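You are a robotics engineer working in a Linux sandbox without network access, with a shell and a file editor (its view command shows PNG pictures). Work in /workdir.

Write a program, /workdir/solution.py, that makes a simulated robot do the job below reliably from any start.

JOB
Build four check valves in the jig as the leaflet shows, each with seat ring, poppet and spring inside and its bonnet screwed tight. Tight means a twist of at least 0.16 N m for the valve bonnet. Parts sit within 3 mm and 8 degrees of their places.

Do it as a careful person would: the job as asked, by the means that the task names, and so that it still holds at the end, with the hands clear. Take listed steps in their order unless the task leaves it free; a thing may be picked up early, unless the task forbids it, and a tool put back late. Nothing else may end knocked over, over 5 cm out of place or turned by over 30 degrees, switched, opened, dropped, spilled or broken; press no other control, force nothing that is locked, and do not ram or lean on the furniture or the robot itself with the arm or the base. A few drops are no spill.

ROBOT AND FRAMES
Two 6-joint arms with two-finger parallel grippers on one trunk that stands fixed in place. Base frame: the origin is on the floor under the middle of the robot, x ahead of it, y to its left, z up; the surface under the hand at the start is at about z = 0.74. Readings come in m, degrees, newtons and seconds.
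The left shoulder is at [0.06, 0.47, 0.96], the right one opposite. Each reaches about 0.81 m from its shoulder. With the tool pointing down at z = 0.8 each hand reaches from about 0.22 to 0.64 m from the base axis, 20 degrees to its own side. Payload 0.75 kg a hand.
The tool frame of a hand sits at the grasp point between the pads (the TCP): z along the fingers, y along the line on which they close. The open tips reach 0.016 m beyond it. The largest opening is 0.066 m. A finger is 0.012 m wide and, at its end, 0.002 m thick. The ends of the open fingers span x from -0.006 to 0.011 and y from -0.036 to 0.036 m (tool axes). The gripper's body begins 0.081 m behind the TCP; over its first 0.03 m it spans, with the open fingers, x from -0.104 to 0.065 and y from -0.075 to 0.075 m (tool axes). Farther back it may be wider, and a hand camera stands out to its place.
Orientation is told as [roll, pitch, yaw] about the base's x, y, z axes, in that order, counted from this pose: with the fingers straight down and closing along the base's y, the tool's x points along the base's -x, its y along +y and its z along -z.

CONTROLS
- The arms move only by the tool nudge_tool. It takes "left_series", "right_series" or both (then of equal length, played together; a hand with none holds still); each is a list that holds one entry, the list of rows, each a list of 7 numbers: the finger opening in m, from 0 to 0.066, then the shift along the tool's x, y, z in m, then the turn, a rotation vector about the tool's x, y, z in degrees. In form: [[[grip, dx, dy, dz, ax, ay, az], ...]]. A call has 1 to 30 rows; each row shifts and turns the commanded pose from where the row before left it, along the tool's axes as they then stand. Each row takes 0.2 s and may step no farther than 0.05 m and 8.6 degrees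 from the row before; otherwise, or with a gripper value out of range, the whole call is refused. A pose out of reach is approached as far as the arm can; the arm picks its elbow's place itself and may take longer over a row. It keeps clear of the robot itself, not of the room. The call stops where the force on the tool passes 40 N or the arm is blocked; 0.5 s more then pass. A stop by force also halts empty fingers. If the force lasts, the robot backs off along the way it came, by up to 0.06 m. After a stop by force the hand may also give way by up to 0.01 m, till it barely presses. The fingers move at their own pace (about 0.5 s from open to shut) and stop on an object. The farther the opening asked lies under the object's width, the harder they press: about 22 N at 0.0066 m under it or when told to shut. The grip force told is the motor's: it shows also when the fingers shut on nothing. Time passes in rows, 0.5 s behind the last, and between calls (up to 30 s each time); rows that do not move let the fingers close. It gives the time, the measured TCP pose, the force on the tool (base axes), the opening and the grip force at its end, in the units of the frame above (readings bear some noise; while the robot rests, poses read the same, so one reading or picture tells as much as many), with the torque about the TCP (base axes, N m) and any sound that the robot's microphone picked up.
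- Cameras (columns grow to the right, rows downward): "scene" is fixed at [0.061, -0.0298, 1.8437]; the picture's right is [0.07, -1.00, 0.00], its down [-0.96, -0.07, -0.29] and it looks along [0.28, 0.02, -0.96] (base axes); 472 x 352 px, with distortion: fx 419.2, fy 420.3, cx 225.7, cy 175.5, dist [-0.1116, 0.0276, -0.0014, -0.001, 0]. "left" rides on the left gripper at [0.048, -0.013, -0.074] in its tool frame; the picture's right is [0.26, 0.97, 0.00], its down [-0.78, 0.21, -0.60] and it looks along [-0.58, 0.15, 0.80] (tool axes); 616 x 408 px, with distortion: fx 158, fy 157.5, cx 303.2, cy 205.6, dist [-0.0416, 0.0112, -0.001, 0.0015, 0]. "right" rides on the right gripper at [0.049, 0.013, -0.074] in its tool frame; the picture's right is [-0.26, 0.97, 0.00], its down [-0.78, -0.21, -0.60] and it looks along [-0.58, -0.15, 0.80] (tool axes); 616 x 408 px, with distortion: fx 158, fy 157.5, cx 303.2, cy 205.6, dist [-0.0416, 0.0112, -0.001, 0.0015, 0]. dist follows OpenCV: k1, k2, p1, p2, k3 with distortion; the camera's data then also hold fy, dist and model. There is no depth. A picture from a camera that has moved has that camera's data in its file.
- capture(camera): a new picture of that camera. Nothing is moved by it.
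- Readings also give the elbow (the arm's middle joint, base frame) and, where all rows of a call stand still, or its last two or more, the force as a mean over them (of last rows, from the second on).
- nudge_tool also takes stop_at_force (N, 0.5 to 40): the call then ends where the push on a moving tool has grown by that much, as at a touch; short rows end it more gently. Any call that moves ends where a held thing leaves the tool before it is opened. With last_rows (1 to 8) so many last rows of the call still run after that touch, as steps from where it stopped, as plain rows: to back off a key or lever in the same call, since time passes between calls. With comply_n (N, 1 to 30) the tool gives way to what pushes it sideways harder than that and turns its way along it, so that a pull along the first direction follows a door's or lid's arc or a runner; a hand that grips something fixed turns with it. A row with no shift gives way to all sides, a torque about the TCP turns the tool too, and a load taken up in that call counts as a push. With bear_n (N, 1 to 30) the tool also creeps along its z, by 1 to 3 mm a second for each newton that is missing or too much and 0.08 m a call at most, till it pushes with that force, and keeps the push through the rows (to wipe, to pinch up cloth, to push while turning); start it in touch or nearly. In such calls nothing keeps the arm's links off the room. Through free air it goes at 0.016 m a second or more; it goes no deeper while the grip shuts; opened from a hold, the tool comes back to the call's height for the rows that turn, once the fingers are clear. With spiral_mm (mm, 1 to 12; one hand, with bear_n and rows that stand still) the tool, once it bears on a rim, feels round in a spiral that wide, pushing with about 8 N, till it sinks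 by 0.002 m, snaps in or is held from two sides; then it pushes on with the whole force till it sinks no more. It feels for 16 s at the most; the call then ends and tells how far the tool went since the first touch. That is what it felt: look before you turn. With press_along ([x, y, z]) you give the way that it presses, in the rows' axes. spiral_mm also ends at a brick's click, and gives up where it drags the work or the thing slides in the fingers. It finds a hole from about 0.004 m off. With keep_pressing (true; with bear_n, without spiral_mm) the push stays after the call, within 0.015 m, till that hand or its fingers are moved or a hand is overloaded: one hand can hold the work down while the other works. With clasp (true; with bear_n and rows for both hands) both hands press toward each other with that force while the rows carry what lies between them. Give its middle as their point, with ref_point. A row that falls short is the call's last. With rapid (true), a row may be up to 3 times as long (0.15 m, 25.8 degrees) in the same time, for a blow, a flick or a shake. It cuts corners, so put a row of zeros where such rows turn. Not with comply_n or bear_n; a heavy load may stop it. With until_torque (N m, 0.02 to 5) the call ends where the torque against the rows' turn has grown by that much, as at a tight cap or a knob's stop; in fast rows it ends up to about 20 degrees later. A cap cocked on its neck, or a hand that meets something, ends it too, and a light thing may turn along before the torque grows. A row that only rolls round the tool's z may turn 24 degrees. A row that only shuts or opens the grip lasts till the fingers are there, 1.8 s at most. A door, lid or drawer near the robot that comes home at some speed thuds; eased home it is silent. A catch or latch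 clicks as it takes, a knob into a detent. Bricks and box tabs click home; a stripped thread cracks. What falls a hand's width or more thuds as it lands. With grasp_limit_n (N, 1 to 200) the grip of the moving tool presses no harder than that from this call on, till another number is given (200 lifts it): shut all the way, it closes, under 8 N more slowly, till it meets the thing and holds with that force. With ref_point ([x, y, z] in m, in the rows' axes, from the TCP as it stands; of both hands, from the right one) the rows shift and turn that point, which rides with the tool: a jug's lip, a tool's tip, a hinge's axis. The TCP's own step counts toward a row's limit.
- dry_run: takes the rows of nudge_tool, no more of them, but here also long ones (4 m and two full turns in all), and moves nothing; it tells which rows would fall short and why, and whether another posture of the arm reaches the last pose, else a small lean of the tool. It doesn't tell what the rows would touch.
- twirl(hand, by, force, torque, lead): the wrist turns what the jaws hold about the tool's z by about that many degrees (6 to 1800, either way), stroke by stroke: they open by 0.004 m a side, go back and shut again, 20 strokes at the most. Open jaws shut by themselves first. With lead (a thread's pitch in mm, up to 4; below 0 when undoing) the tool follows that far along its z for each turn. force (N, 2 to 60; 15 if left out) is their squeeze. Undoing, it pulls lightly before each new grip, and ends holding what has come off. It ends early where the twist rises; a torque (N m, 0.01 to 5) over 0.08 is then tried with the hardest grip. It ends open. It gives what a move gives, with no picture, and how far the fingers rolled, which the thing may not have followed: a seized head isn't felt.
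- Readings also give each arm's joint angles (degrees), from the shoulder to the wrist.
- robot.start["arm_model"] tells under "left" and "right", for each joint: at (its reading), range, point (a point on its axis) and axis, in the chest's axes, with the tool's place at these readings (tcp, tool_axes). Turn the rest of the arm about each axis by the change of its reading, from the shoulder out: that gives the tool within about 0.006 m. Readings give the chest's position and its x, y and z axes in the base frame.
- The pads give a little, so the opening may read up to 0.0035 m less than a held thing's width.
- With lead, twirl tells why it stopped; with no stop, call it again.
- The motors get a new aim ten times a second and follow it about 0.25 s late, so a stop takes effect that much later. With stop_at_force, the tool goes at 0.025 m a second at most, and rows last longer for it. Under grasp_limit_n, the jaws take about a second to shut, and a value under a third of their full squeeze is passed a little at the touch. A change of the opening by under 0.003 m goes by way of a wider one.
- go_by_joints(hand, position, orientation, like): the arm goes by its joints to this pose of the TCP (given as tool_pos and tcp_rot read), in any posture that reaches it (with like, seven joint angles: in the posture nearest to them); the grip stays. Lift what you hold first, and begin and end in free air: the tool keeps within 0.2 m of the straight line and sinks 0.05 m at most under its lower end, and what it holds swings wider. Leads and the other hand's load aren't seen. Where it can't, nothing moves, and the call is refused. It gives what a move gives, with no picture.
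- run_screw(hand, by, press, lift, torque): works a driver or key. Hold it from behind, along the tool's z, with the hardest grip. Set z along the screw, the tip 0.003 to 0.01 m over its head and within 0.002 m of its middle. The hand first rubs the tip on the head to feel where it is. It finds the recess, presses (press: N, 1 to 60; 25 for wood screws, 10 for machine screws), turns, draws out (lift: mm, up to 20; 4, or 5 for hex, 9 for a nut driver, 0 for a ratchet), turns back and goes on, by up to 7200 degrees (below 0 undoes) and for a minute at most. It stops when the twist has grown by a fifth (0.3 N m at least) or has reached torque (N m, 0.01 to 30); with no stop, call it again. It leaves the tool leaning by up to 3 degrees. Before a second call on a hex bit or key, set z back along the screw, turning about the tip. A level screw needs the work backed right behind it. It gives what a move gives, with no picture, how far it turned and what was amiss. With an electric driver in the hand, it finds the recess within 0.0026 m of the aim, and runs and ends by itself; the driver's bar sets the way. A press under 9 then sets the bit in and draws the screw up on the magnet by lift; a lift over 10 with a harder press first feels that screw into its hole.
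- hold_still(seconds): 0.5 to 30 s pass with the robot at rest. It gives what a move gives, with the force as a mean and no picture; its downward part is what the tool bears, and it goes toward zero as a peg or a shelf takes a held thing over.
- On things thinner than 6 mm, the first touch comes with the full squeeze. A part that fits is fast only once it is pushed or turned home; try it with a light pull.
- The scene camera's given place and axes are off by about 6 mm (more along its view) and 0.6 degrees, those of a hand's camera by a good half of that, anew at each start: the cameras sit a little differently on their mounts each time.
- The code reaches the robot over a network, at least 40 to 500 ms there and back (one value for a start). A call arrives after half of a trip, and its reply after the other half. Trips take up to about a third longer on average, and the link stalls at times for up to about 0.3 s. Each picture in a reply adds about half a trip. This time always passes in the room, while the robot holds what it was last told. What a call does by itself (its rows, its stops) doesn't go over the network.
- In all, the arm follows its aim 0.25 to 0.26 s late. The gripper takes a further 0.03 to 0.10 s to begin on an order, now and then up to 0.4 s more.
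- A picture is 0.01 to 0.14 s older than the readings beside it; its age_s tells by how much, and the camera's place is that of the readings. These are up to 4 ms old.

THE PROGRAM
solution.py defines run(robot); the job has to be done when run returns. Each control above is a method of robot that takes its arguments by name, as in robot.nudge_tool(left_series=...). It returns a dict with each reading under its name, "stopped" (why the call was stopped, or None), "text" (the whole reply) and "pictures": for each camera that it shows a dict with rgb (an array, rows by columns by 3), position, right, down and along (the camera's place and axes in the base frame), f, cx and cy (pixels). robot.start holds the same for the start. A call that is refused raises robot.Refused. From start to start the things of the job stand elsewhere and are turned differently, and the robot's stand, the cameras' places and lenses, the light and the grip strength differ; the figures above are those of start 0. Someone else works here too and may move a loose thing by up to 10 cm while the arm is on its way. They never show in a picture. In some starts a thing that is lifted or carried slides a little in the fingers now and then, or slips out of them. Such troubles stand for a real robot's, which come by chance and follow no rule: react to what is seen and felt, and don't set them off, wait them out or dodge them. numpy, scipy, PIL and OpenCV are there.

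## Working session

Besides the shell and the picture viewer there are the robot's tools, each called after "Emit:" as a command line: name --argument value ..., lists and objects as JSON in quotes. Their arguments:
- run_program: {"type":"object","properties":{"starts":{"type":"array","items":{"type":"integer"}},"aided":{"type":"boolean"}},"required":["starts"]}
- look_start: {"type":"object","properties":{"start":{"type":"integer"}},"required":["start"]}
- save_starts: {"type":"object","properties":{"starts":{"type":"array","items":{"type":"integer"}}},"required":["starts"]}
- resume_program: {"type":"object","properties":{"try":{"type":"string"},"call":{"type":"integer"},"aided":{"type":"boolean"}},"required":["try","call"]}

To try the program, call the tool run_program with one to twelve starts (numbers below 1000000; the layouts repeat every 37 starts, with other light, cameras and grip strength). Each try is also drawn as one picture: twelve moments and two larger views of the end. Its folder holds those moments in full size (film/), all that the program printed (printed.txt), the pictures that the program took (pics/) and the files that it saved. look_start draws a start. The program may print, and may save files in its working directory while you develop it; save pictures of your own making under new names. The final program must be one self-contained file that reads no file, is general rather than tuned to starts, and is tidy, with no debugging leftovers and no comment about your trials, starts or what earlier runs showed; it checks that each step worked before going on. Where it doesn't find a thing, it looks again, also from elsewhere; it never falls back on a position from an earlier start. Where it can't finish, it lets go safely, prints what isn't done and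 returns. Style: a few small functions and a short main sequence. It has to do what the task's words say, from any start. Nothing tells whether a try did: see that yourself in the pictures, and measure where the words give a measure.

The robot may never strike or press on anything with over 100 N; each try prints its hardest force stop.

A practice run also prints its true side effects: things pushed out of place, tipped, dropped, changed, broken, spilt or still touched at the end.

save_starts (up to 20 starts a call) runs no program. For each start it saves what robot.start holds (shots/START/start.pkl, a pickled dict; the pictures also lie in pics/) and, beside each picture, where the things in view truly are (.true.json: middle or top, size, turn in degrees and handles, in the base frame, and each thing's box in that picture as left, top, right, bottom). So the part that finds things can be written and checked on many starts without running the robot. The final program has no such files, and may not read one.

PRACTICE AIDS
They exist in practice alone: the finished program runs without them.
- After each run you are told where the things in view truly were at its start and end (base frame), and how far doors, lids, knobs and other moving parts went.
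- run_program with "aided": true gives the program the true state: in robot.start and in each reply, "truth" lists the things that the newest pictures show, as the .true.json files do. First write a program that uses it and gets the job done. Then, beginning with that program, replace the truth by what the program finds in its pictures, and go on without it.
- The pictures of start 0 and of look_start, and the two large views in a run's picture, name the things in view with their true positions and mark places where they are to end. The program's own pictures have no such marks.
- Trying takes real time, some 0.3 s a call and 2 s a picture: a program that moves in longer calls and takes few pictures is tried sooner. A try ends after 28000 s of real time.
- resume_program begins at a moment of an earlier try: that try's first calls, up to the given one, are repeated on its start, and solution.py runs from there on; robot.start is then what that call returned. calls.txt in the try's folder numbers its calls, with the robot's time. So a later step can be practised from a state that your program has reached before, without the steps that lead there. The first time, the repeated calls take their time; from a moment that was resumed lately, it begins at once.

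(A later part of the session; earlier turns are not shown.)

View /workdir/v/m0.png

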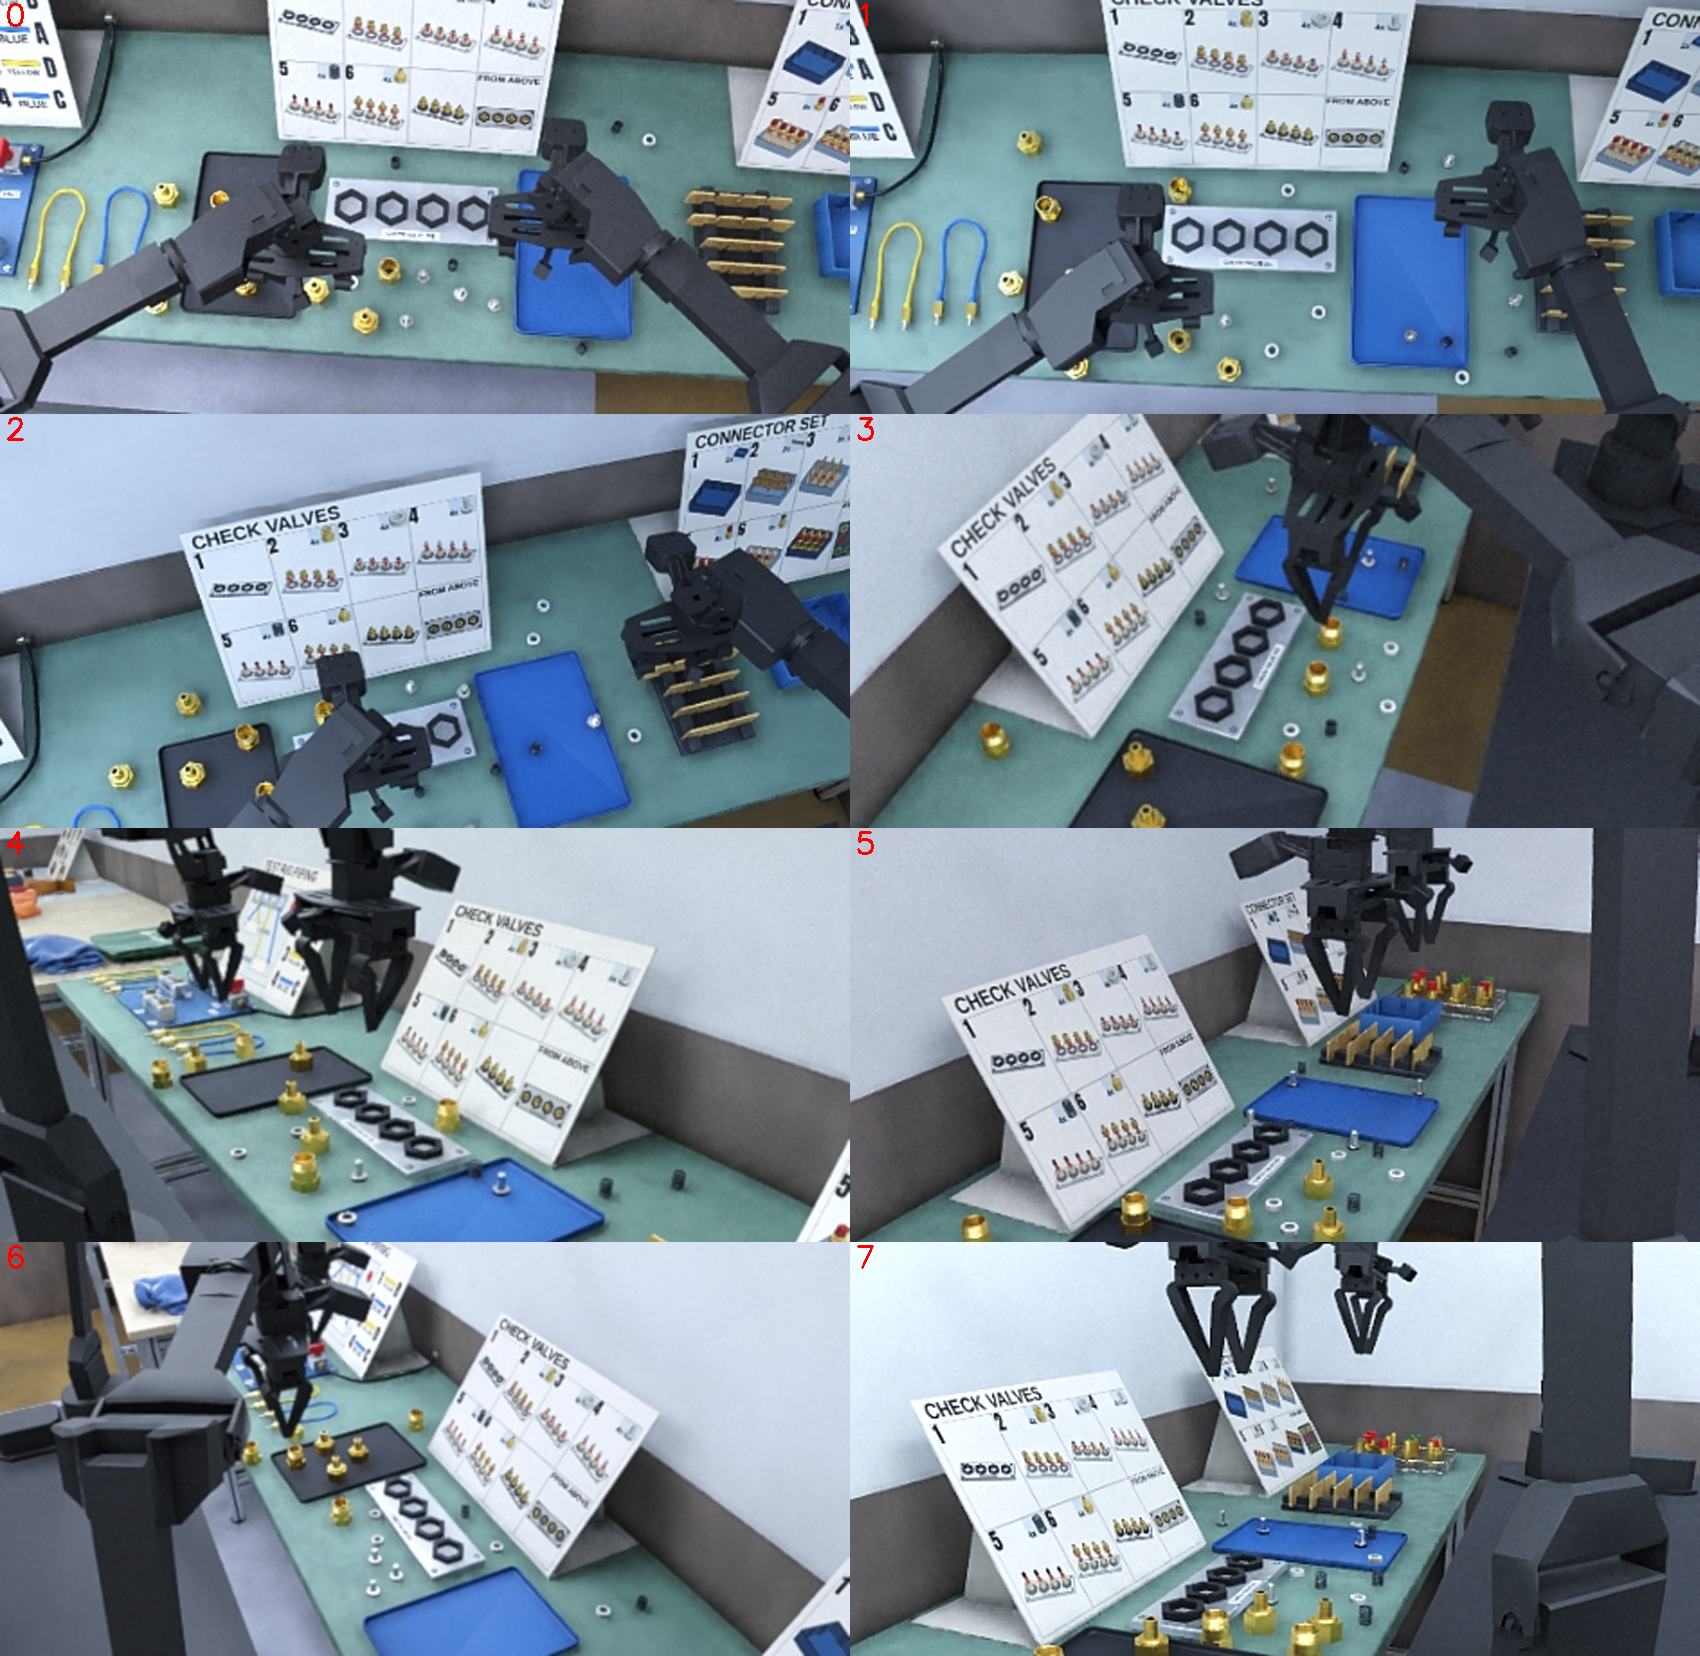

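View /workdir/v/m1.png

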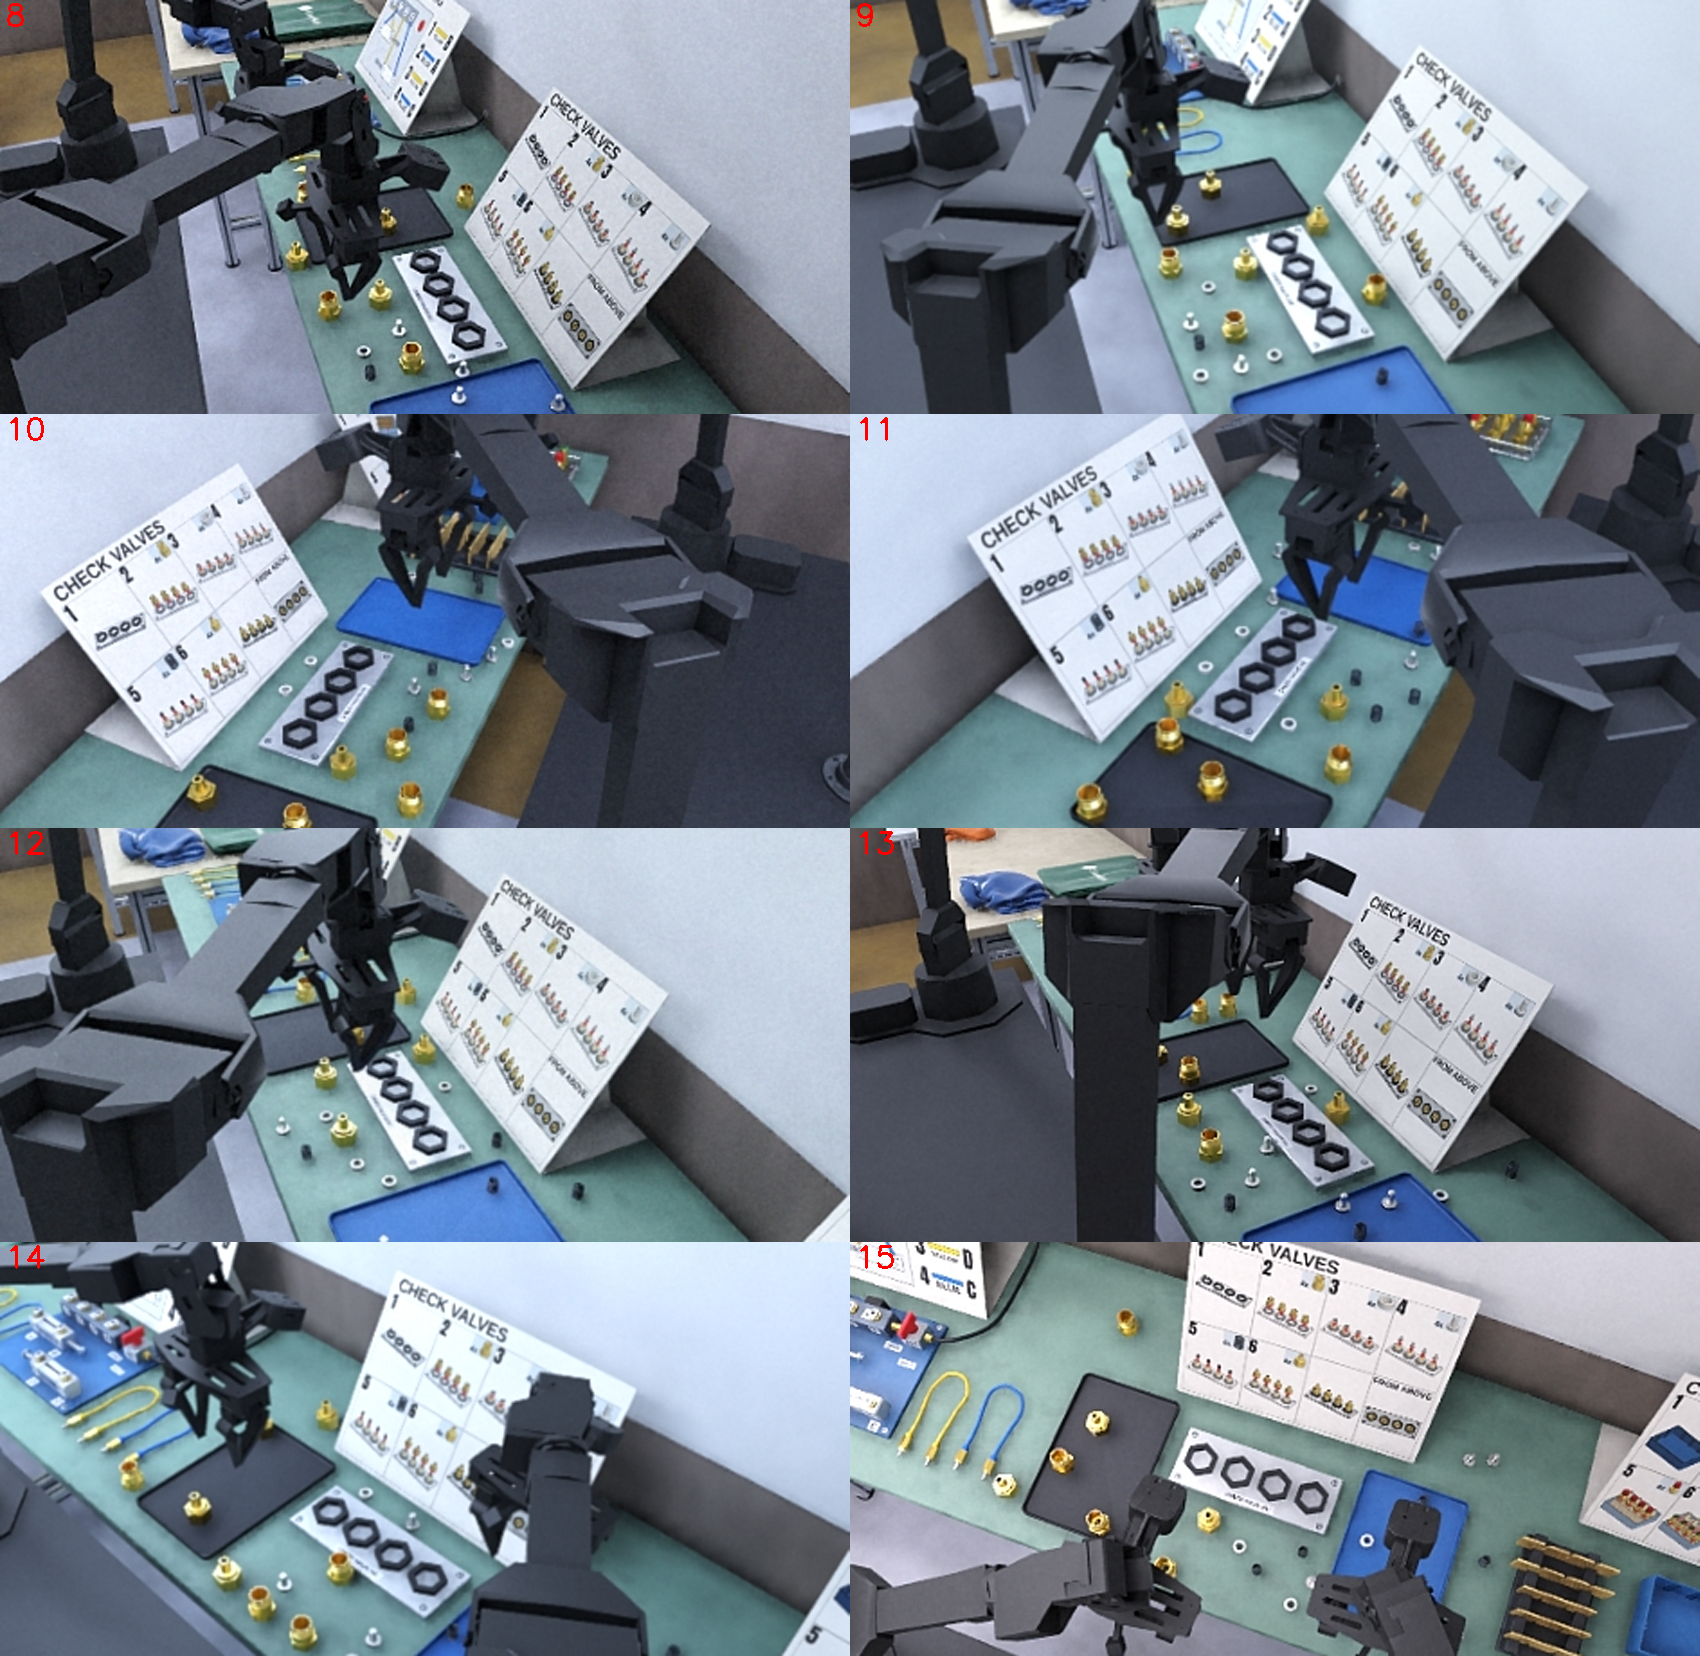

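Emit:
look_start --start 1

```text
time_s: 0.0
left_tool_pos: [0.3519, 0.0417, 1.0156]
left_tcp_rot: [0.6, 0.5, 0.0]
left_force: [1.1, 0.0, -0.2]
left_moment: [0.05, 0.02, 0.04]
left_gripper_width: 0.0659
left_grasp_force: 0.0
left_joint angles: [55.7, 36.1, 0.0, 44.7, 0.1, 100.0, 55.7]
left_elbow: [0.1871, 0.2841, 1.167]
right_tool_pos: [0.4762, -0.3571, 0.989]
right_tcp_rot: [-0.1, 0.7, 0.0]
right_force: [0.4, 0.3, 1.1]
right_moment: [0.0, 0.01, -0.02]
right_gripper_width: 0.0659
right_grasp_force: 0.0
right_joint angles: [15.1, 15.4, 0.0, 83.2, 0.1, 82.2, 15.0]
right_elbow: [0.192, -0.4339, 1.233]
chest position: [0.0002, 0.0001, 0.9599]
chest axes: [[1.0, 0.0, 0.0], [0.0, 1.0, 0.0], [0.0, 0.0, 1.0]]
pictures: runs/003_start1/pics/000_scene.png, runs/003_start1/pics/000_right.png, runs/003_start1/pics/000_left.png
```

```bash
cd /workdir; python3 - <<'E'
import pickle,json,numpy as np
from scipy.spatial.transform import Rotation as R
np.set_printoptions(precision=3,suppress=True,linewidth=200)
R0=np.diag([-1.,1,-1])
for s in range(37):
    d=pickle.load(open(f'shots/{s}/start.pkl','rb'))
    p=d['pictures']['scene']
    out=[s,p['position'],p['along'],p['f'],p['rgb'].shape[:2]]
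    for h in ['left','right']:
        c=d['pictures'][h]
        Rt=R.from_euler('xyz',d[h+'_tcp_rot'],degrees=True).as_matrix()@R0
        out+=[Rt.T@(c['position']-d[h+'_tool_pos']),Rt.T@c['along'],c['f'],c['rgb'].shape[:2]]
    print(*out)
E
```

```text
0 [ 0.061 -0.03   1.844] [ 0.285  0.02  -0.958] 419.2 (352, 472) [ 0.05  -0.012 -0.075] [-0.577  0.152  0.803] 158.0 (408, 616) [ 0.049  0.013 -0.073] [-0.577 -0.154  0.802] 158.0 (408, 616)
1 [ 0.2   -0.087  1.841] [ 0.206  0.009 -0.979] 406.3 (352, 472) [ 0.049 -0.014 -0.075] [-0.577  0.153  0.802] 158.0 (408, 616) [ 0.048  0.012 -0.074] [-0.577 -0.152  0.802] 158.0 (408, 616)
2 [0.127 0.041 1.789] [ 0.344 -0.09  -0.935] 395.6 (352, 472) [ 0.047 -0.012 -0.075] [-0.577  0.153  0.803] 158.0 (408, 616) [ 0.049  0.013 -0.073] [-0.577 -0.152  0.803] 158.0 (408, 616)
3 [0.223 0.729 1.51 ] [ 0.243 -0.613 -0.751] 422.7 (352, 472) [ 0.048 -0.014 -0.074] [-0.576  0.156  0.802] 158.0 (408, 616) [ 0.048  0.013 -0.072] [-0.577 -0.15   0.803] 158.0 (408, 616)
4 [ 0.013 -0.961  1.213] [ 0.49   0.764 -0.42 ] 438.0 (352, 472) [ 0.048 -0.014 -0.075] [-0.577  0.152  0.803] 158.0 (408, 616) [ 0.048  0.013 -0.074] [-0.577 -0.154  0.802] 158.0 (408, 616)
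5 [0.09  0.823 1.22 ] [ 0.403 -0.823 -0.4  ] 441.3 (352, 472) [ 0.05  -0.012 -0.075] [-0.576  0.153  0.803] 158.0 (408, 616) [ 0.049  0.013 -0.073] [-0.576 -0.152  0.804] 158.0 (408, 616)
6 [ 0.122 -0.71   1.436] [ 0.326  0.686 -0.65 ] 349.6 (352, 472) [ 0.049 -0.014 -0.075] [-0.578  0.152  0.802] 158.0 (408, 616) [ 0.048  0.013 -0.074] [-0.578 -0.152  0.801] 158.0 (408, 616)
7 [0.084 0.871 1.101] [ 0.346 -0.895 -0.283] 441.3 (352, 472) [ 0.049 -0.014 -0.075] [-0.578  0.153  0.802] 158.0 (408, 616) [ 0.048  0.013 -0.073] [-0.577 -0.153  0.802] 158.0 (408, 616)
8 [ 0.241 -0.757  1.486] [ 0.244  0.708 -0.663] 369.5 (352, 472) [ 0.05  -0.012 -0.074] [-0.577  0.152  0.802] 158.0 (408, 616) [ 0.049  0.013 -0.073] [-0.576 -0.153  0.803] 158.0 (408, 616)
9 [ 0.167 -0.678  1.488] [ 0.251  0.67  -0.699] 392.0 (352, 472) [ 0.049 -0.011 -0.075] [-0.577  0.153  0.803] 158.0 (408, 616) [ 0.049  0.013 -0.073] [-0.576 -0.152  0.803] 158.0 (408, 616)
10 [0.115 0.692 1.438] [ 0.29  -0.66  -0.693] 363.5 (352, 472) [ 0.047 -0.014 -0.075] [-0.576  0.152  0.803] 158.0 (408, 616) [ 0.048  0.013 -0.073] [-0.576 -0.153  0.803] 158.0 (408, 616)
11 [0.105 0.683 1.451] [ 0.345 -0.624 -0.701] 412.2 (352, 472) [ 0.047 -0.013 -0.075] [-0.577  0.153  0.802] 158.0 (408, 616) [ 0.049  0.013 -0.073] [-0.577 -0.154  0.802] 158.0 (408, 616)
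12 [ 0.157 -0.663  1.449] [ 0.29   0.684 -0.669] 375.0 (352, 472) [ 0.05  -0.012 -0.075] [-0.577  0.154  0.802] 158.0 (408, 616) [ 0.049  0.013 -0.073] [-0.577 -0.151  0.803] 158.0 (408, 616)
13 [ 0.037 -0.712  1.369] [ 0.373  0.701 -0.608] 374.3 (352, 472) [ 0.048 -0.011 -0.075] [-0.576  0.153  0.803] 158.0 (408, 616) [ 0.049  0.013 -0.073] [-0.575 -0.153  0.803] 158.0 (408, 616)
14 [-0.069 -0.501  1.601] [ 0.496  0.454 -0.74 ] 441.3 (352, 472) [ 0.05  -0.012 -0.075] [-0.577  0.153  0.802] 158.0 (408, 616) [ 0.049  0.012 -0.074] [-0.577 -0.153  0.802] 158.0 (408, 616)
15 [ 0.221 -0.136  1.828] [ 0.229  0.083 -0.97 ] 386.1 (352, 472) [ 0.048 -0.014 -0.075] [-0.577  0.153  0.802] 158.0 (408, 616) [ 0.048  0.013 -0.074] [-0.578 -0.151  0.802] 158.0 (408, 616)
16 [0.142 0.804 1.153] [ 0.326 -0.878 -0.35 ] 415.4 (352, 472) [ 0.047 -0.014 -0.075] [-0.577  0.154  0.802] 158.0 (408, 616) [ 0.048  0.013 -0.073] [-0.577 -0.15   0.803] 158.0 (408, 616)
17 [ 0.183 -0.709  1.481] [ 0.299  0.684 -0.666] 413.6 (352, 472) [ 0.05  -0.014 -0.075] [-0.577  0.154  0.802] 158.0 (408, 616) [ 0.048  0.012 -0.073] [-0.577 -0.153  0.803] 158.0 (408, 616)
18 [0.119 0.009 1.853] [ 0.25  -0.118 -0.961] 411.9 (352, 472) [ 0.048 -0.011 -0.075] [-0.576  0.153  0.803] 158.0 (408, 616) [ 0.05   0.013 -0.073] [-0.576 -0.152  0.803] 158.0 (408, 616)
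19 [ 0.188 -0.158  1.783] [ 0.216  0.04  -0.976] 403.5 (352, 472) [ 0.047 -0.013 -0.075] [-0.577  0.153  0.802] 158.0 (408, 616) [ 0.048  0.014 -0.073] [-0.577 -0.153  0.803] 158.0 (408, 616)
20 [ 0.148 -0.589  1.501] [ 0.221  0.609 -0.762] 362.7 (352, 472) [ 0.05  -0.013 -0.074] [-0.577  0.152  0.802] 158.0 (408, 616) [ 0.049  0.012 -0.074] [-0.577 -0.154  0.802] 158.0 (408, 616)
21 [ 0.119 -0.047  1.803] [ 0.31   0.036 -0.95 ] 419.2 (352, 472) [ 0.05  -0.012 -0.075] [-0.579  0.153  0.801] 158.0 (408, 616) [ 0.049  0.013 -0.073] [-0.578 -0.154  0.801] 158.0 (408, 616)
22 [ 0.227 -0.777  1.24 ] [ 0.265  0.836 -0.479] 372.0 (352, 472) [ 0.051 -0.013 -0.075] [-0.577  0.153  0.802] 158.0 (408, 616) [ 0.049  0.012 -0.073] [-0.577 -0.153  0.802] 158.0 (408, 616)
23 [ 0.262 -0.712  1.523] [ 0.194  0.648 -0.737] 415.2 (352, 472) [ 0.047 -0.013 -0.075] [-0.579  0.153  0.801] 158.0 (408, 616) [ 0.049  0.014 -0.073] [-0.578 -0.152  0.802] 158.0 (408, 616)
24 [ 0.187 -0.907  1.092] [ 0.313  0.913 -0.262] 414.6 (352, 472) [ 0.05  -0.012 -0.075] [-0.577  0.154  0.802] 158.0 (408, 616) [ 0.049  0.013 -0.073] [-0.577 -0.152  0.802] 158.0 (408, 616)
25 [-0.257  0.644  1.867] [ 0.496 -0.47  -0.73 ] 441.3 (352, 472) [ 0.047 -0.014 -0.075] [-0.577  0.152  0.802] 158.0 (408, 616) [ 0.048  0.013 -0.074] [-0.576 -0.153  0.803] 158.0 (408, 616)
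26 [0.099 0.14  1.754] [ 0.324 -0.195 -0.926] 381.7 (352, 472) [ 0.049 -0.012 -0.074] [-0.577  0.153  0.803] 158.0 (408, 616) [ 0.049  0.013 -0.074] [-0.577 -0.153  0.802] 158.0 (408, 616)
27 [0.099 0.872 1.177] [ 0.324 -0.875 -0.36 ] 435.7 (352, 472) [ 0.049 -0.012 -0.074] [-0.577  0.153  0.802] 158.0 (408, 616) [ 0.049  0.013 -0.073] [-0.579 -0.153  0.801] 158.0 (408, 616)
28 [0.182 0.029 1.772] [ 0.236 -0.129 -0.963] 395.6 (352, 472) [ 0.049 -0.015 -0.075] [-0.576  0.152  0.803] 158.0 (408, 616) [ 0.048  0.013 -0.073] [-0.575 -0.154  0.803] 158.0 (408, 616)
29 [ 0.115 -0.003  1.722] [ 0.338 -0.058 -0.94 ] 391.2 (352, 472) [ 0.047 -0.013 -0.075] [-0.576  0.152  0.803] 158.0 (408, 616) [ 0.048  0.013 -0.073] [-0.577 -0.153  0.802] 158.0 (408, 616)
30 [ 0.112 -0.482  1.698] [ 0.304  0.415 -0.857] 388.4 (352, 472) [ 0.048 -0.012 -0.075] [-0.576  0.153  0.803] 158.0 (408, 616) [ 0.049  0.013 -0.074] [-0.576 -0.153  0.803] 158.0 (408, 616)
31 [ 0.066 -0.771  1.18 ] [ 0.432  0.799 -0.417] 441.3 (352, 472) [ 0.047 -0.011 -0.075] [-0.576  0.154  0.803] 158.0 (408, 616) [ 0.049  0.013 -0.073] [-0.577 -0.151  0.803] 158.0 (408, 616)
32 [ 0.18  -0.788  1.373] [ 0.288  0.751 -0.594] 359.5 (352, 472) [ 0.049 -0.014 -0.075] [-0.576  0.153  0.803] 158.0 (408, 616) [ 0.048  0.013 -0.074] [-0.576 -0.151  0.803] 158.0 (408, 616)
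33 [ 0.191 -0.875  1.057] [ 0.247  0.929 -0.277] 441.3 (352, 472) [ 0.05  -0.013 -0.075] [-0.578  0.153  0.802] 158.0 (408, 616) [ 0.049  0.012 -0.074] [-0.579 -0.153  0.801] 158.0 (408, 616)
34 [ 0.145 -0.978  1.057] [ 0.34   0.915 -0.217] 441.3 (352, 472) [ 0.049 -0.014 -0.075] [-0.578  0.154  0.802] 158.0 (408, 616) [ 0.048  0.013 -0.074] [-0.578 -0.151  0.802] 158.0 (408, 616)
35 [ 0.178 -0.729  1.595] [ 0.264  0.518 -0.814] 368.4 (352, 472) [ 0.048 -0.015 -0.075] [-0.577  0.153  0.802] 158.0 (408, 616) [ 0.048  0.013 -0.073] [-0.577 -0.153  0.802] 158.0 (408, 616)
36 [ 0.066 -0.891  1.697] [ 0.285  0.711 -0.643] 441.3 (352, 472) [ 0.048 -0.012 -0.075] [-0.576  0.153  0.803] 158.0 (408, 616) [ 0.049  0.013 -0.074] [-0.576 -0.152  0.803] 158.0 (408, 616)
```

```bash
cd /workdir; python3 - <<'E'
import pickle,json,numpy as np,collections
np.set_printoptions(precision=3,suppress=True,linewidth=200)
allp=collections.defaultdict(list)
for s in range(37):
    T={}
    for c in ['scene','left','right']:
        for t in json.load(open(f'shots/{s}/pics/000_{c}.true.json'))['things']:
            T[(t['name'],tuple(t['centre']))]=t
    for t in T.values(): allp[t['name']].append(t['centre']+[t['tilt'],s]+t['size'])
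    d=pickle.load(open(f'shots/{s}/start.pkl','rb'))
    print(s,len(T),sorted(set(t['foot_top_z'][0] for t in T.values())),d['left_tool_pos'],d['right_tool_pos'],d['chest position'])
for k,v in allp.items():
    v=np.array(v);print(k,len(v),v.min(0),v.max(0))
try:
    import matplotlib; print('mpl')
except Exception as e: print(e)
import cv2
im=np.full((700,1400,3),255,np.uint8)
col={'valve body':(0,140,255),'seat ring':(200,200,0),'poppet':(255,0,0),'valve spring':(0,0,0),'valve bonnet':(0,0,255)}
for x in np.arange(0.2,0.9,0.1): cv2.line(im,(0,int(700-(x-0.15)*1000)),(1400,int(700-(x-0.15)*1000)),(220,220,220)); cv2.putText(im,'%.1f'%x,(0,int(700-(x-0.15)*1000)),0,0.5,(0,0,0))
for y in np.arange(-0.6,0.7,0.1): cv2.line(im,(int(700-y*1000),0),(int(700-y*1000),700),(220,220,220)); cv2.putText(im,'%.1f'%y,(int(700-y*1000),15),0,0.5,(0,0,0))
for k,v in allp.items():
    for p in v: cv2.circle(im,(int(700-p[1]*1000),int(700-(p[0]-0.15)*1000)),4,col.get(k,(0,255,0)),-1)
cv2.imwrite('v/a.png',im)
E
pip list 2>/dev/null | head -50; which gcc g++ cc clang
```

```text
0 16 [0.74, 0.744] [0.3359, 0.1125, 0.9858] [0.3784, -0.1777, 0.997] [-0.0001, 0.0, 0.96]
1 16 [0.74, 0.744] [0.3519, 0.0417, 1.0156] [0.4762, -0.3571, 0.989] [0.0002, 0.0001, 0.9599]
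2 16 [0.74, 0.744] [0.3513, 0.0446, 1.0048] [0.41, -0.3628, 0.9986] [-0.0, -0.0001, 0.9601]
3 16 [0.74, 0.744] [0.3523, 0.2264, 1.0801] [0.2818, -0.0675, 1.0396] [0.0001, -0.0001, 0.96]
4 16 [0.74, 0.744] [0.3526, 0.0316, 0.954] [0.3562, -0.3356, 1.0061] [0.0002, -0.0001, 0.9601]
5 16 [0.74, 0.744] [0.3211, 0.1507, 1.0455] [0.3352, -0.1133, 1.0509] [0.0001, 0.0, 0.9598]
6 16 [0.74, 0.744] [0.4389, 0.3219, 1.0095] [0.2803, -0.0734, 1.0796] [-0.0, 0.0001, 0.96]
7 16 [0.74, 0.744] [0.3545, 0.2228, 1.0592] [0.3288, -0.1313, 1.0574] [-0.0, 0.0001, 0.9598]
8 16 [0.74, 0.744] [0.3311, 0.1249, 0.9938] [0.3697, -0.1958, 1.0123] [-0.0001, -0.0002, 0.9599]
9 16 [0.74, 0.744] [0.3044, 0.1821, 1.0753] [0.2834, -0.0623, 1.0445] [-0.0001, 0.0, 0.9599]
10 16 [0.74, 0.744] [0.3175, 0.1575, 1.0853] [0.3254, -0.1407, 1.0423] [-0.0, -0.0, 0.96]
11 16 [0.74, 0.744] [0.3022, 0.1857, 1.0742] [0.3183, -0.1543, 1.071] [-0.0002, 0.0, 0.9601]
12 16 [0.74, 0.744] [0.3664, 0.2021, 1.0089] [0.3302, -0.1292, 1.0537] [0.0, -0.0001, 0.96]
13 16 [0.74, 0.744] [0.3629, 0.2072, 0.9977] [0.3344, -0.1175, 1.0528] [-0.0, 0.0001, 0.9601]
14 16 [0.74, 0.744] [0.2802, 0.0732, 1.0571] [0.4131, -0.2302, 0.9876] [-0.0001, 0.0, 0.96]
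15 16 [0.74, 0.744] [0.289, 0.0283, 1.0715] [0.3499, -0.2284, 1.0723] [0.0001, 0.0001, 0.9601]
16 16 [0.74, 0.744] [0.353, 0.0214, 0.9534] [0.3432, -0.2394, 1.0375] [-0.0002, 0.0001, 0.9601]
17 16 [0.74, 0.744] [0.3576, 0.2163, 0.9908] [0.3454, -0.0768, 0.9791] [-0.0001, 0.0001, 0.96]
18 16 [0.74, 0.744] [0.3526, 0.027, 0.9539] [0.381, -0.4563, 1.0806] [0.0001, -0.0001, 0.9601]
19 16 [0.74, 0.744] [0.267, 0.1128, 1.0659] [0.374, -0.1881, 1.0037] [0.0001, -0.0001, 0.96]
20 16 [0.74, 0.744] [0.3678, 0.1994, 1.0122] [0.3221, -0.1475, 1.0546] [0.0002, 0.0, 0.96]
21 16 [0.74, 0.744] [0.335, 0.116, 1.036] [0.321, -0.1497, 1.0344] [-0.0001, -0.0001, 0.96]
22 16 [0.74, 0.744] [0.3192, 0.1531, 1.0446] [0.3236, -0.1447, 1.0478] [-0.0002, -0.0001, 0.9599]
23 16 [0.74, 0.744] [0.3318, 0.1226, 1.0273] [0.3684, -0.1986, 1.0255] [0.0002, 0.0, 0.9598]
24 16 [0.74, 0.744] [0.3248, 0.1403, 1.0001] [0.3205, -0.1502, 1.0194] [0.0, 0.0001, 0.9599]
25 16 [0.74, 0.744] [0.3759, 0.1838, 1.0052] [0.3228, -0.1452, 1.0039] [-0.0001, 0.0001, 0.96]
26 16 [0.74, 0.744] [0.3487, 0.0616, 0.9814] [0.3724, -0.2527, 1.0763] [0.0, -0.0, 0.9598]
27 16 [0.74, 0.744] [0.2745, 0.0944, 1.0565] [0.4248, -0.2686, 1.0023] [-0.0001, -0.0001, 0.96]
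28 16 [0.74, 0.744] [0.2734, 0.0963, 1.0773] [0.3792, -0.2663, 1.0399] [0.0002, 0.0001, 0.9601]
29 16 [0.74, 0.744] [0.3437, 0.0853, 1.0051] [0.4257, -0.2531, 1.0082] [-0.0, 0.0001, 0.9602]
30 16 [0.74, 0.744] [0.3786, 0.1777, 0.9883] [0.3353, -0.1139, 1.0397] [0.0001, -0.0001, 0.9599]
31 16 [0.74, 0.744] [0.3301, 0.1274, 0.983] [0.3697, -0.196, 1.0267] [-0.0, 0.0, 0.9601]
32 16 [0.74, 0.744] [0.3369, 0.1083, 0.9783] [0.3654, -0.2037, 1.0298] [0.0001, 0.0001, 0.9601]
33 16 [0.74, 0.744] [0.3345, 0.1153, 0.9901] [0.3877, -0.1556, 0.978] [0.0001, -0.0, 0.9599]
34 16 [0.74, 0.744] [0.352, 0.0413, 0.9787] [0.4357, -0.3187, 0.9814] [-0.0001, -0.0, 0.9602]
35 16 [0.74, 0.744] [0.3492, 0.0569, 0.9861] [0.3455, -0.2356, 1.0286] [0.0002, -0.0001, 0.9602]
36 16 [0.74, 0.744] [0.3254, 0.1398, 1.0537] [0.3261, -0.1382, 1.0542] [-0.0, -0.0001, 0.96]
valve body 147 [ 0.267 -0.186  0.76   0.     0.     0.032  0.037  0.04 ] [ 0.766  0.473  0.764  0.    36.     0.032  0.037  0.04 ]
seat ring 148 [ 0.256 -0.471  0.744  0.     0.     0.021  0.021  0.008] [ 0.763  0.167  0.748  0.    36.     0.021  0.021  0.008]
poppet 148 [ 0.277 -0.509  0.753  0.     0.     0.02   0.02   0.026] [ 0.749  0.145  0.757  0.    36.     0.02   0.02   0.026]
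valve spring 147 [ 0.264 -0.535  0.75   0.     0.     0.016  0.016  0.021] [ 0.766  0.113  0.754  0.    36.     0.016  0.016  0.021]
valve bonnet 2 [ 0.388  0.102  0.763  0.    15.     0.034  0.039  0.046] [ 0.468  0.114  0.763  0.    36.     0.034  0.039  0.046]
No module named 'matplotlib'which: no gcc in (/usr/local/sbin:/usr/local/bin:/usr/sbin:/usr/bin:/sbin:/bin)
which: no g++ in (/usr/local/sbin:/usr/local/bin:/usr/sbin:/usr/bin:/sbin:/bin)
which: no cc in (/usr/local/sbin:/usr/local/bin:/usr/sbin:/usr/bin:/sbin:/bin)
which: no clang in (/usr/local/sbin:/usr/local/bin:/usr/sbin:/usr/bin:/sbin:/bin)
```

View /workdir/v/a.png

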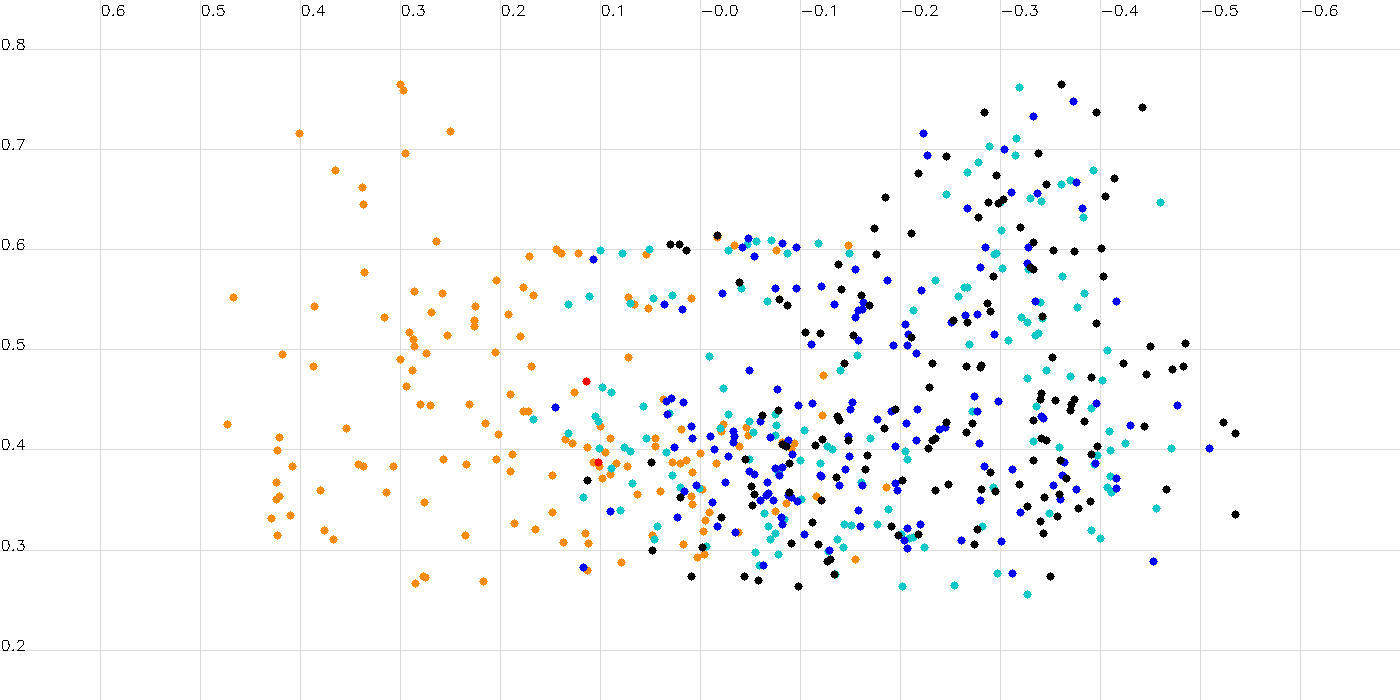

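View /workdir/runs/003_start1/pics/000_scene.png

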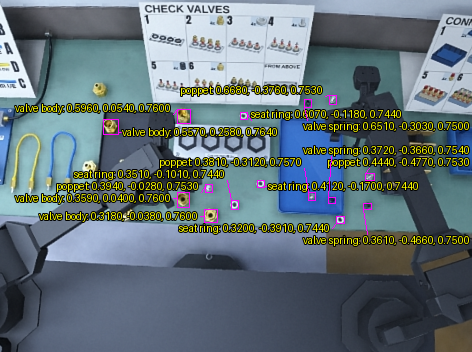

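```bash
cd /workdir; cat > solution.py <<'E'
import numpy as np, pickle
from scipy.spatial.transform import Rotation as Rot
R0=np.diag([-1.,1,-1])
LOG=[]
def rpy(a): return Rot.from_euler('xyz',a,degrees=True).as_matrix()@R0
class B:
    def __init__(s,robot):
        s.r=robot; s.last=robot.start; LOG.append(('start',{},robot.start))
        s.grip={'left':0.066,'right':0.066}
    def call(s,name,**k):
        r=getattr(s.r,name)(**k); LOG.append((name,k,r))
        if 'left_tool_pos' in r or 'right_tool_pos' in r: s.last={**s.last,**r}
        return r
    def pose(s,h): return np.array(s.last[h+'_tool_pos']),rpy(s.last[h+'_tcp_rot'])
    def move(s,h,p,a,**k):
        p0,Ra=s.pose(h); Rb=rpy(a); p=np.array(p)
        rv=Rot.from_matrix(Ra.T@Rb).as_rotvec()
        n=int(max(1,np.ceil(np.linalg.norm(p-p0)/0.03),np.ceil(np.degrees(np.linalg.norm(rv))/8)))
        rows=[];Rc=Ra
        for i in range(n):
            rows.append([s.grip[h],*(Rc.T@(p-p0)/n),*np.degrees(rv/n)]); Rc=Rc@Rot.from_rotvec(rv/n).as_matrix()
        r=s.call('nudge_tool',**{h+'_series':[[list(map(float,x)) for x in rows]]},**k)
        print('move',h,p,a,'->',r[h+'_tool_pos'],r[h+'_tcp_rot'],r[h+'_force'],r['stopped'],r['time_s'],list(r.get('pictures',{})))
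        return r
def run(robot):
    b=B(robot)
    try:
        r=b.move('right',[0.35,-0.45,1.0],[0,0,0]); print(r['text']); print(r.keys())
        r=b.call('capture',camera='scene'); print(r['text']); print(r.keys()); print(r.get('truth'))
        for p,a in [([0.4,0.05,0.92],[0,0,0]),([0.4,0.05,0.92],[0,0,0]),([0.4,0.05,0.92],[0,0,0]),([0.45,0.0,0.85],[0,0,0]),([0.52,0.0,0.80],[0,0,0]),([0.40,0.0,0.82],[0,0,0]),([0.60,0.04,0.93],[0,-10,0]),([0.60,-0.06,0.93],[0,-10,0]),([0.45,0.0,0.9],[0,20,0]),([0.45,0.0,0.9],[0,0,45]),([0.45,0.0,0.9],[0,0,-45])]:
            b.move('left',p,a)
            b.call('capture',camera='left')
        for i in range(5):
            r=b.call('nudge_tool',left_series=[[[0.066,0,0,0,0,0,0]]]); print('zero',r['left_tool_pos'],r['left_tcp_rot'])
        for i in range(10):
            r=b.call('nudge_tool',left_series=[[[0.066,0.001,0,0,0,0,0]]]); print('x1',r['left_tool_pos'],r['left_tcp_rot'])
        for i in range(10):
            r=b.call('nudge_tool',left_series=[[[0.066,0,0.001,0,0,0,0]]]); print('y1',r['left_tool_pos'],r['left_tcp_rot'])
        for g in [0.04,0.02,0.0]:
            r=b.call('nudge_tool',left_series=[[[g,0,0,0,0,0,0]]]); print('g',r['left_gripper_width'],r['left_grasp_force'],r['time_s'])
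            b.call('capture',camera='left')
        r=b.call('dry_run',left_series=[[[0.066,-0.5,0,0,0,0,0]]]); print(r)
    finally:
        pickle.dump(LOG,open('log.pkl','wb'))
E
```

```text
(no output)
```

Emit:
run_program --starts '[0]' --aided true

```text
start 0: the program ran to its end; ended at 41 s after 56 calls; force stops 0; side effects: none; picture: runs/004_start0/film.png
truly, at the start (base frame, m): valve body middle [0.386, 0.234, 0.764], turned -102.0 degrees; valve body middle [0.511, 0.287, 0.764], turned 156.0 degrees; valve body middle [0.421, 0.019, 0.76], turned 100.0 degrees; valve body middle [0.524, 0.226, 0.764], turned 111.0 degrees; seat ring middle [0.562, -0.267, 0.748], turned 81.0 degrees; seat ring middle [0.688, -0.278, 0.744], turned 95.0 degrees; seat ring middle [0.403, 0.076, 0.744], turned 74.0 degrees; seat ring middle [0.68, -0.393, 0.744], turned -109.0 degrees; poppet middle [0.381, -0.145, 0.753], turned -110.0 degrees; poppet middle [0.396, -0.092, 0.753], turned 54.0 degrees; poppet middle [0.419, -0.033, 0.753], turned 46.0 degrees; poppet middle [0.348, -0.012, 0.753], turned 1.0 degrees; valve spring middle [0.321, -0.277, 0.75], turned -176.0 degrees; valve spring middle [0.606, 0.021, 0.75], turned 62.0 degrees; valve spring middle [0.697, -0.338, 0.75], turned -63.0 degrees; valve spring middle [0.439, -0.078, 0.75], turned 112.0 degrees
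truly, at the end (base frame, m): valve body middle [0.386, 0.234, 0.764], turned -102.0 degrees; valve body middle [0.511, 0.287, 0.764], turned 156.0 degrees; valve body middle [0.421, 0.019, 0.76], turned 100.0 degrees; valve body middle [0.524, 0.226, 0.764], turned 111.0 degrees; seat ring middle [0.562, -0.267, 0.748], turned 81.0 degrees; seat ring middle [0.688, -0.278, 0.744], turned 95.0 degrees; seat ring middle [0.403, 0.076, 0.744], turned 74.0 degrees; seat ring middle [0.68, -0.393, 0.744], turned -109.0 degrees; poppet middle [0.381, -0.145, 0.753], turned -110.0 degrees; poppet middle [0.396, -0.092, 0.753], turned 54.0 degrees; poppet middle [0.419, -0.033, 0.753], turned 46.0 degrees; poppet middle [0.348, -0.012, 0.753], turned 1.0 degrees; valve spring middle [0.321, -0.277, 0.75], turned -176.0 degrees; valve spring middle [0.697, -0.338, 0.75], turned -63.0 degrees; valve spring middle [0.439, -0.078, 0.75], turned 112.0 degrees; valve bonnet middle [0.383, 0.126, 0.763], turned 169.0 degrees
lear posture reaches the last pose from here)', 'left hand would fall short': 'row 1 (row 1: joint 2 at its end (1 is at the shoulder); short by 0.477 m and 0.0 degrees; no clear posture reaches the last pose from here)', 'truth': [{'name': 'valve body', 'centre': [0.386, 0.234, 0.764], 'size': [0.032, 0.037, 0.04], 'yaw': -102.0, 'tilt': 0, 'foot_top_z': [0.744, 0.784]}, {'name': 'valve body', 'centre': [0.511, 0.287, 0.764], 'size': [0.032, 0.037, 0.04], 'yaw': 156.0, 'tilt': 0, 'foot_top_z': [0.744, 0.784]}, {'name': 'valve body', 'centre': [0.421, 0.019, 0.76], 'size': [0.032, 0.037, 0.04], 'yaw': 100.0, 'tilt': 0, 'foot_top_z': [0.74, 0.78]}, {'name': 'valve body', 'centre': [0.524, 0.226, 0.764], 'size': [0.032, 0.037, 0.04], 'yaw': 111.0, 'tilt': 0, 'foot_top_z':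 [0.744, 0.784]}, {'name': 'seat ring', 'centre': [0.562, -0.267, 0.748], 'size': [0.021, 0.021, 0.008], 'yaw': 81.0, 'tilt': 0, 'foot_top_z': [0.744, 0.752]}, {'name': 'seat ring', 'centre': [0.688, -0.278, 0.744], 'size': [0.021, 0.021, 0.008], 'yaw': 95.0, 'tilt': 0, 'foot_top_z': [0.74, 0.748]}, {'name': 'seat ring', 'centre': [0.403, 0.076, 0.744], 'size': [0.021, 0.021, 0.008], 'yaw': 74.0, 'tilt': 0, 'foot_top_z': [0.74, 0.748]}, {'name': 'seat ring', 'centre': [0.68, -0.393, 0.744], 'size': [0.021, 0.021, 0.008], 'yaw': -109.0, 'tilt': 0, 'foot_top_z': [0.74, 0.748]}, {'name': 'poppet', 'centre': [0.381, -0.145, 0.753], 'size': [0.02, 0.02, 0.026], 'yaw': -110.0, 'tilt': 0, 'foot_top_z': [0.74, 0.766]}, {'name': 'poppet', 'centre': [0.396, -0.092, 0.753], 'size': [0.02, 0.02, 0.026], 'yaw': 54.0, 'tilt': 0, 'foot_top_z': [0.74, 0.766]}, {'name': 'poppet', 'centre': [0.419, -0.033, 0.753], 'size': [0.02, 0.02, 0.026], 'yaw': 46.0, 'tilt': 0, 'foot_top_z': [0.74, 0.766]}, {'name': 'poppet', 'centre': [0.348, -0.012, 0.753], 'size': [0.02, 0.02, 0.026], 'yaw': 1.0, 'tilt': 0, 'foot_top_z': [0.74, 0.766]}, {'name': 'valve spring', 'centre': [0.321, -0.277, 0.75], 'size': [0.016, 0.016, 0.021], 'yaw': -176.0, 'tilt': 0, 'foot_top_z': [0.74, 0.761]}, {'name': 'valve spring', 'centre': [0.606, 0.021, 0.75], 'size': [0.016, 0.016, 0.021], 'yaw': 62.0, 'tilt': 0, 'foot_top_z': [0.74, 0.761]}, {'name': 'valve spring', 'centre': [0.697, -0.338, 0.75], 'size': [0.016, 0.016, 0.021], 'yaw': -63.0, 'tilt': 0, 'foot_top_z': [0.74, 0.761]}, {'name': 'valve spring', 'centre': [0.439, -0.078, 0.75], 'size': [0.016, 0.016, 0.021], 'yaw': 112.0, 'tilt': 0, 'foot_top_z': [0.74, 0.761]}], 'pictures': {}}
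```

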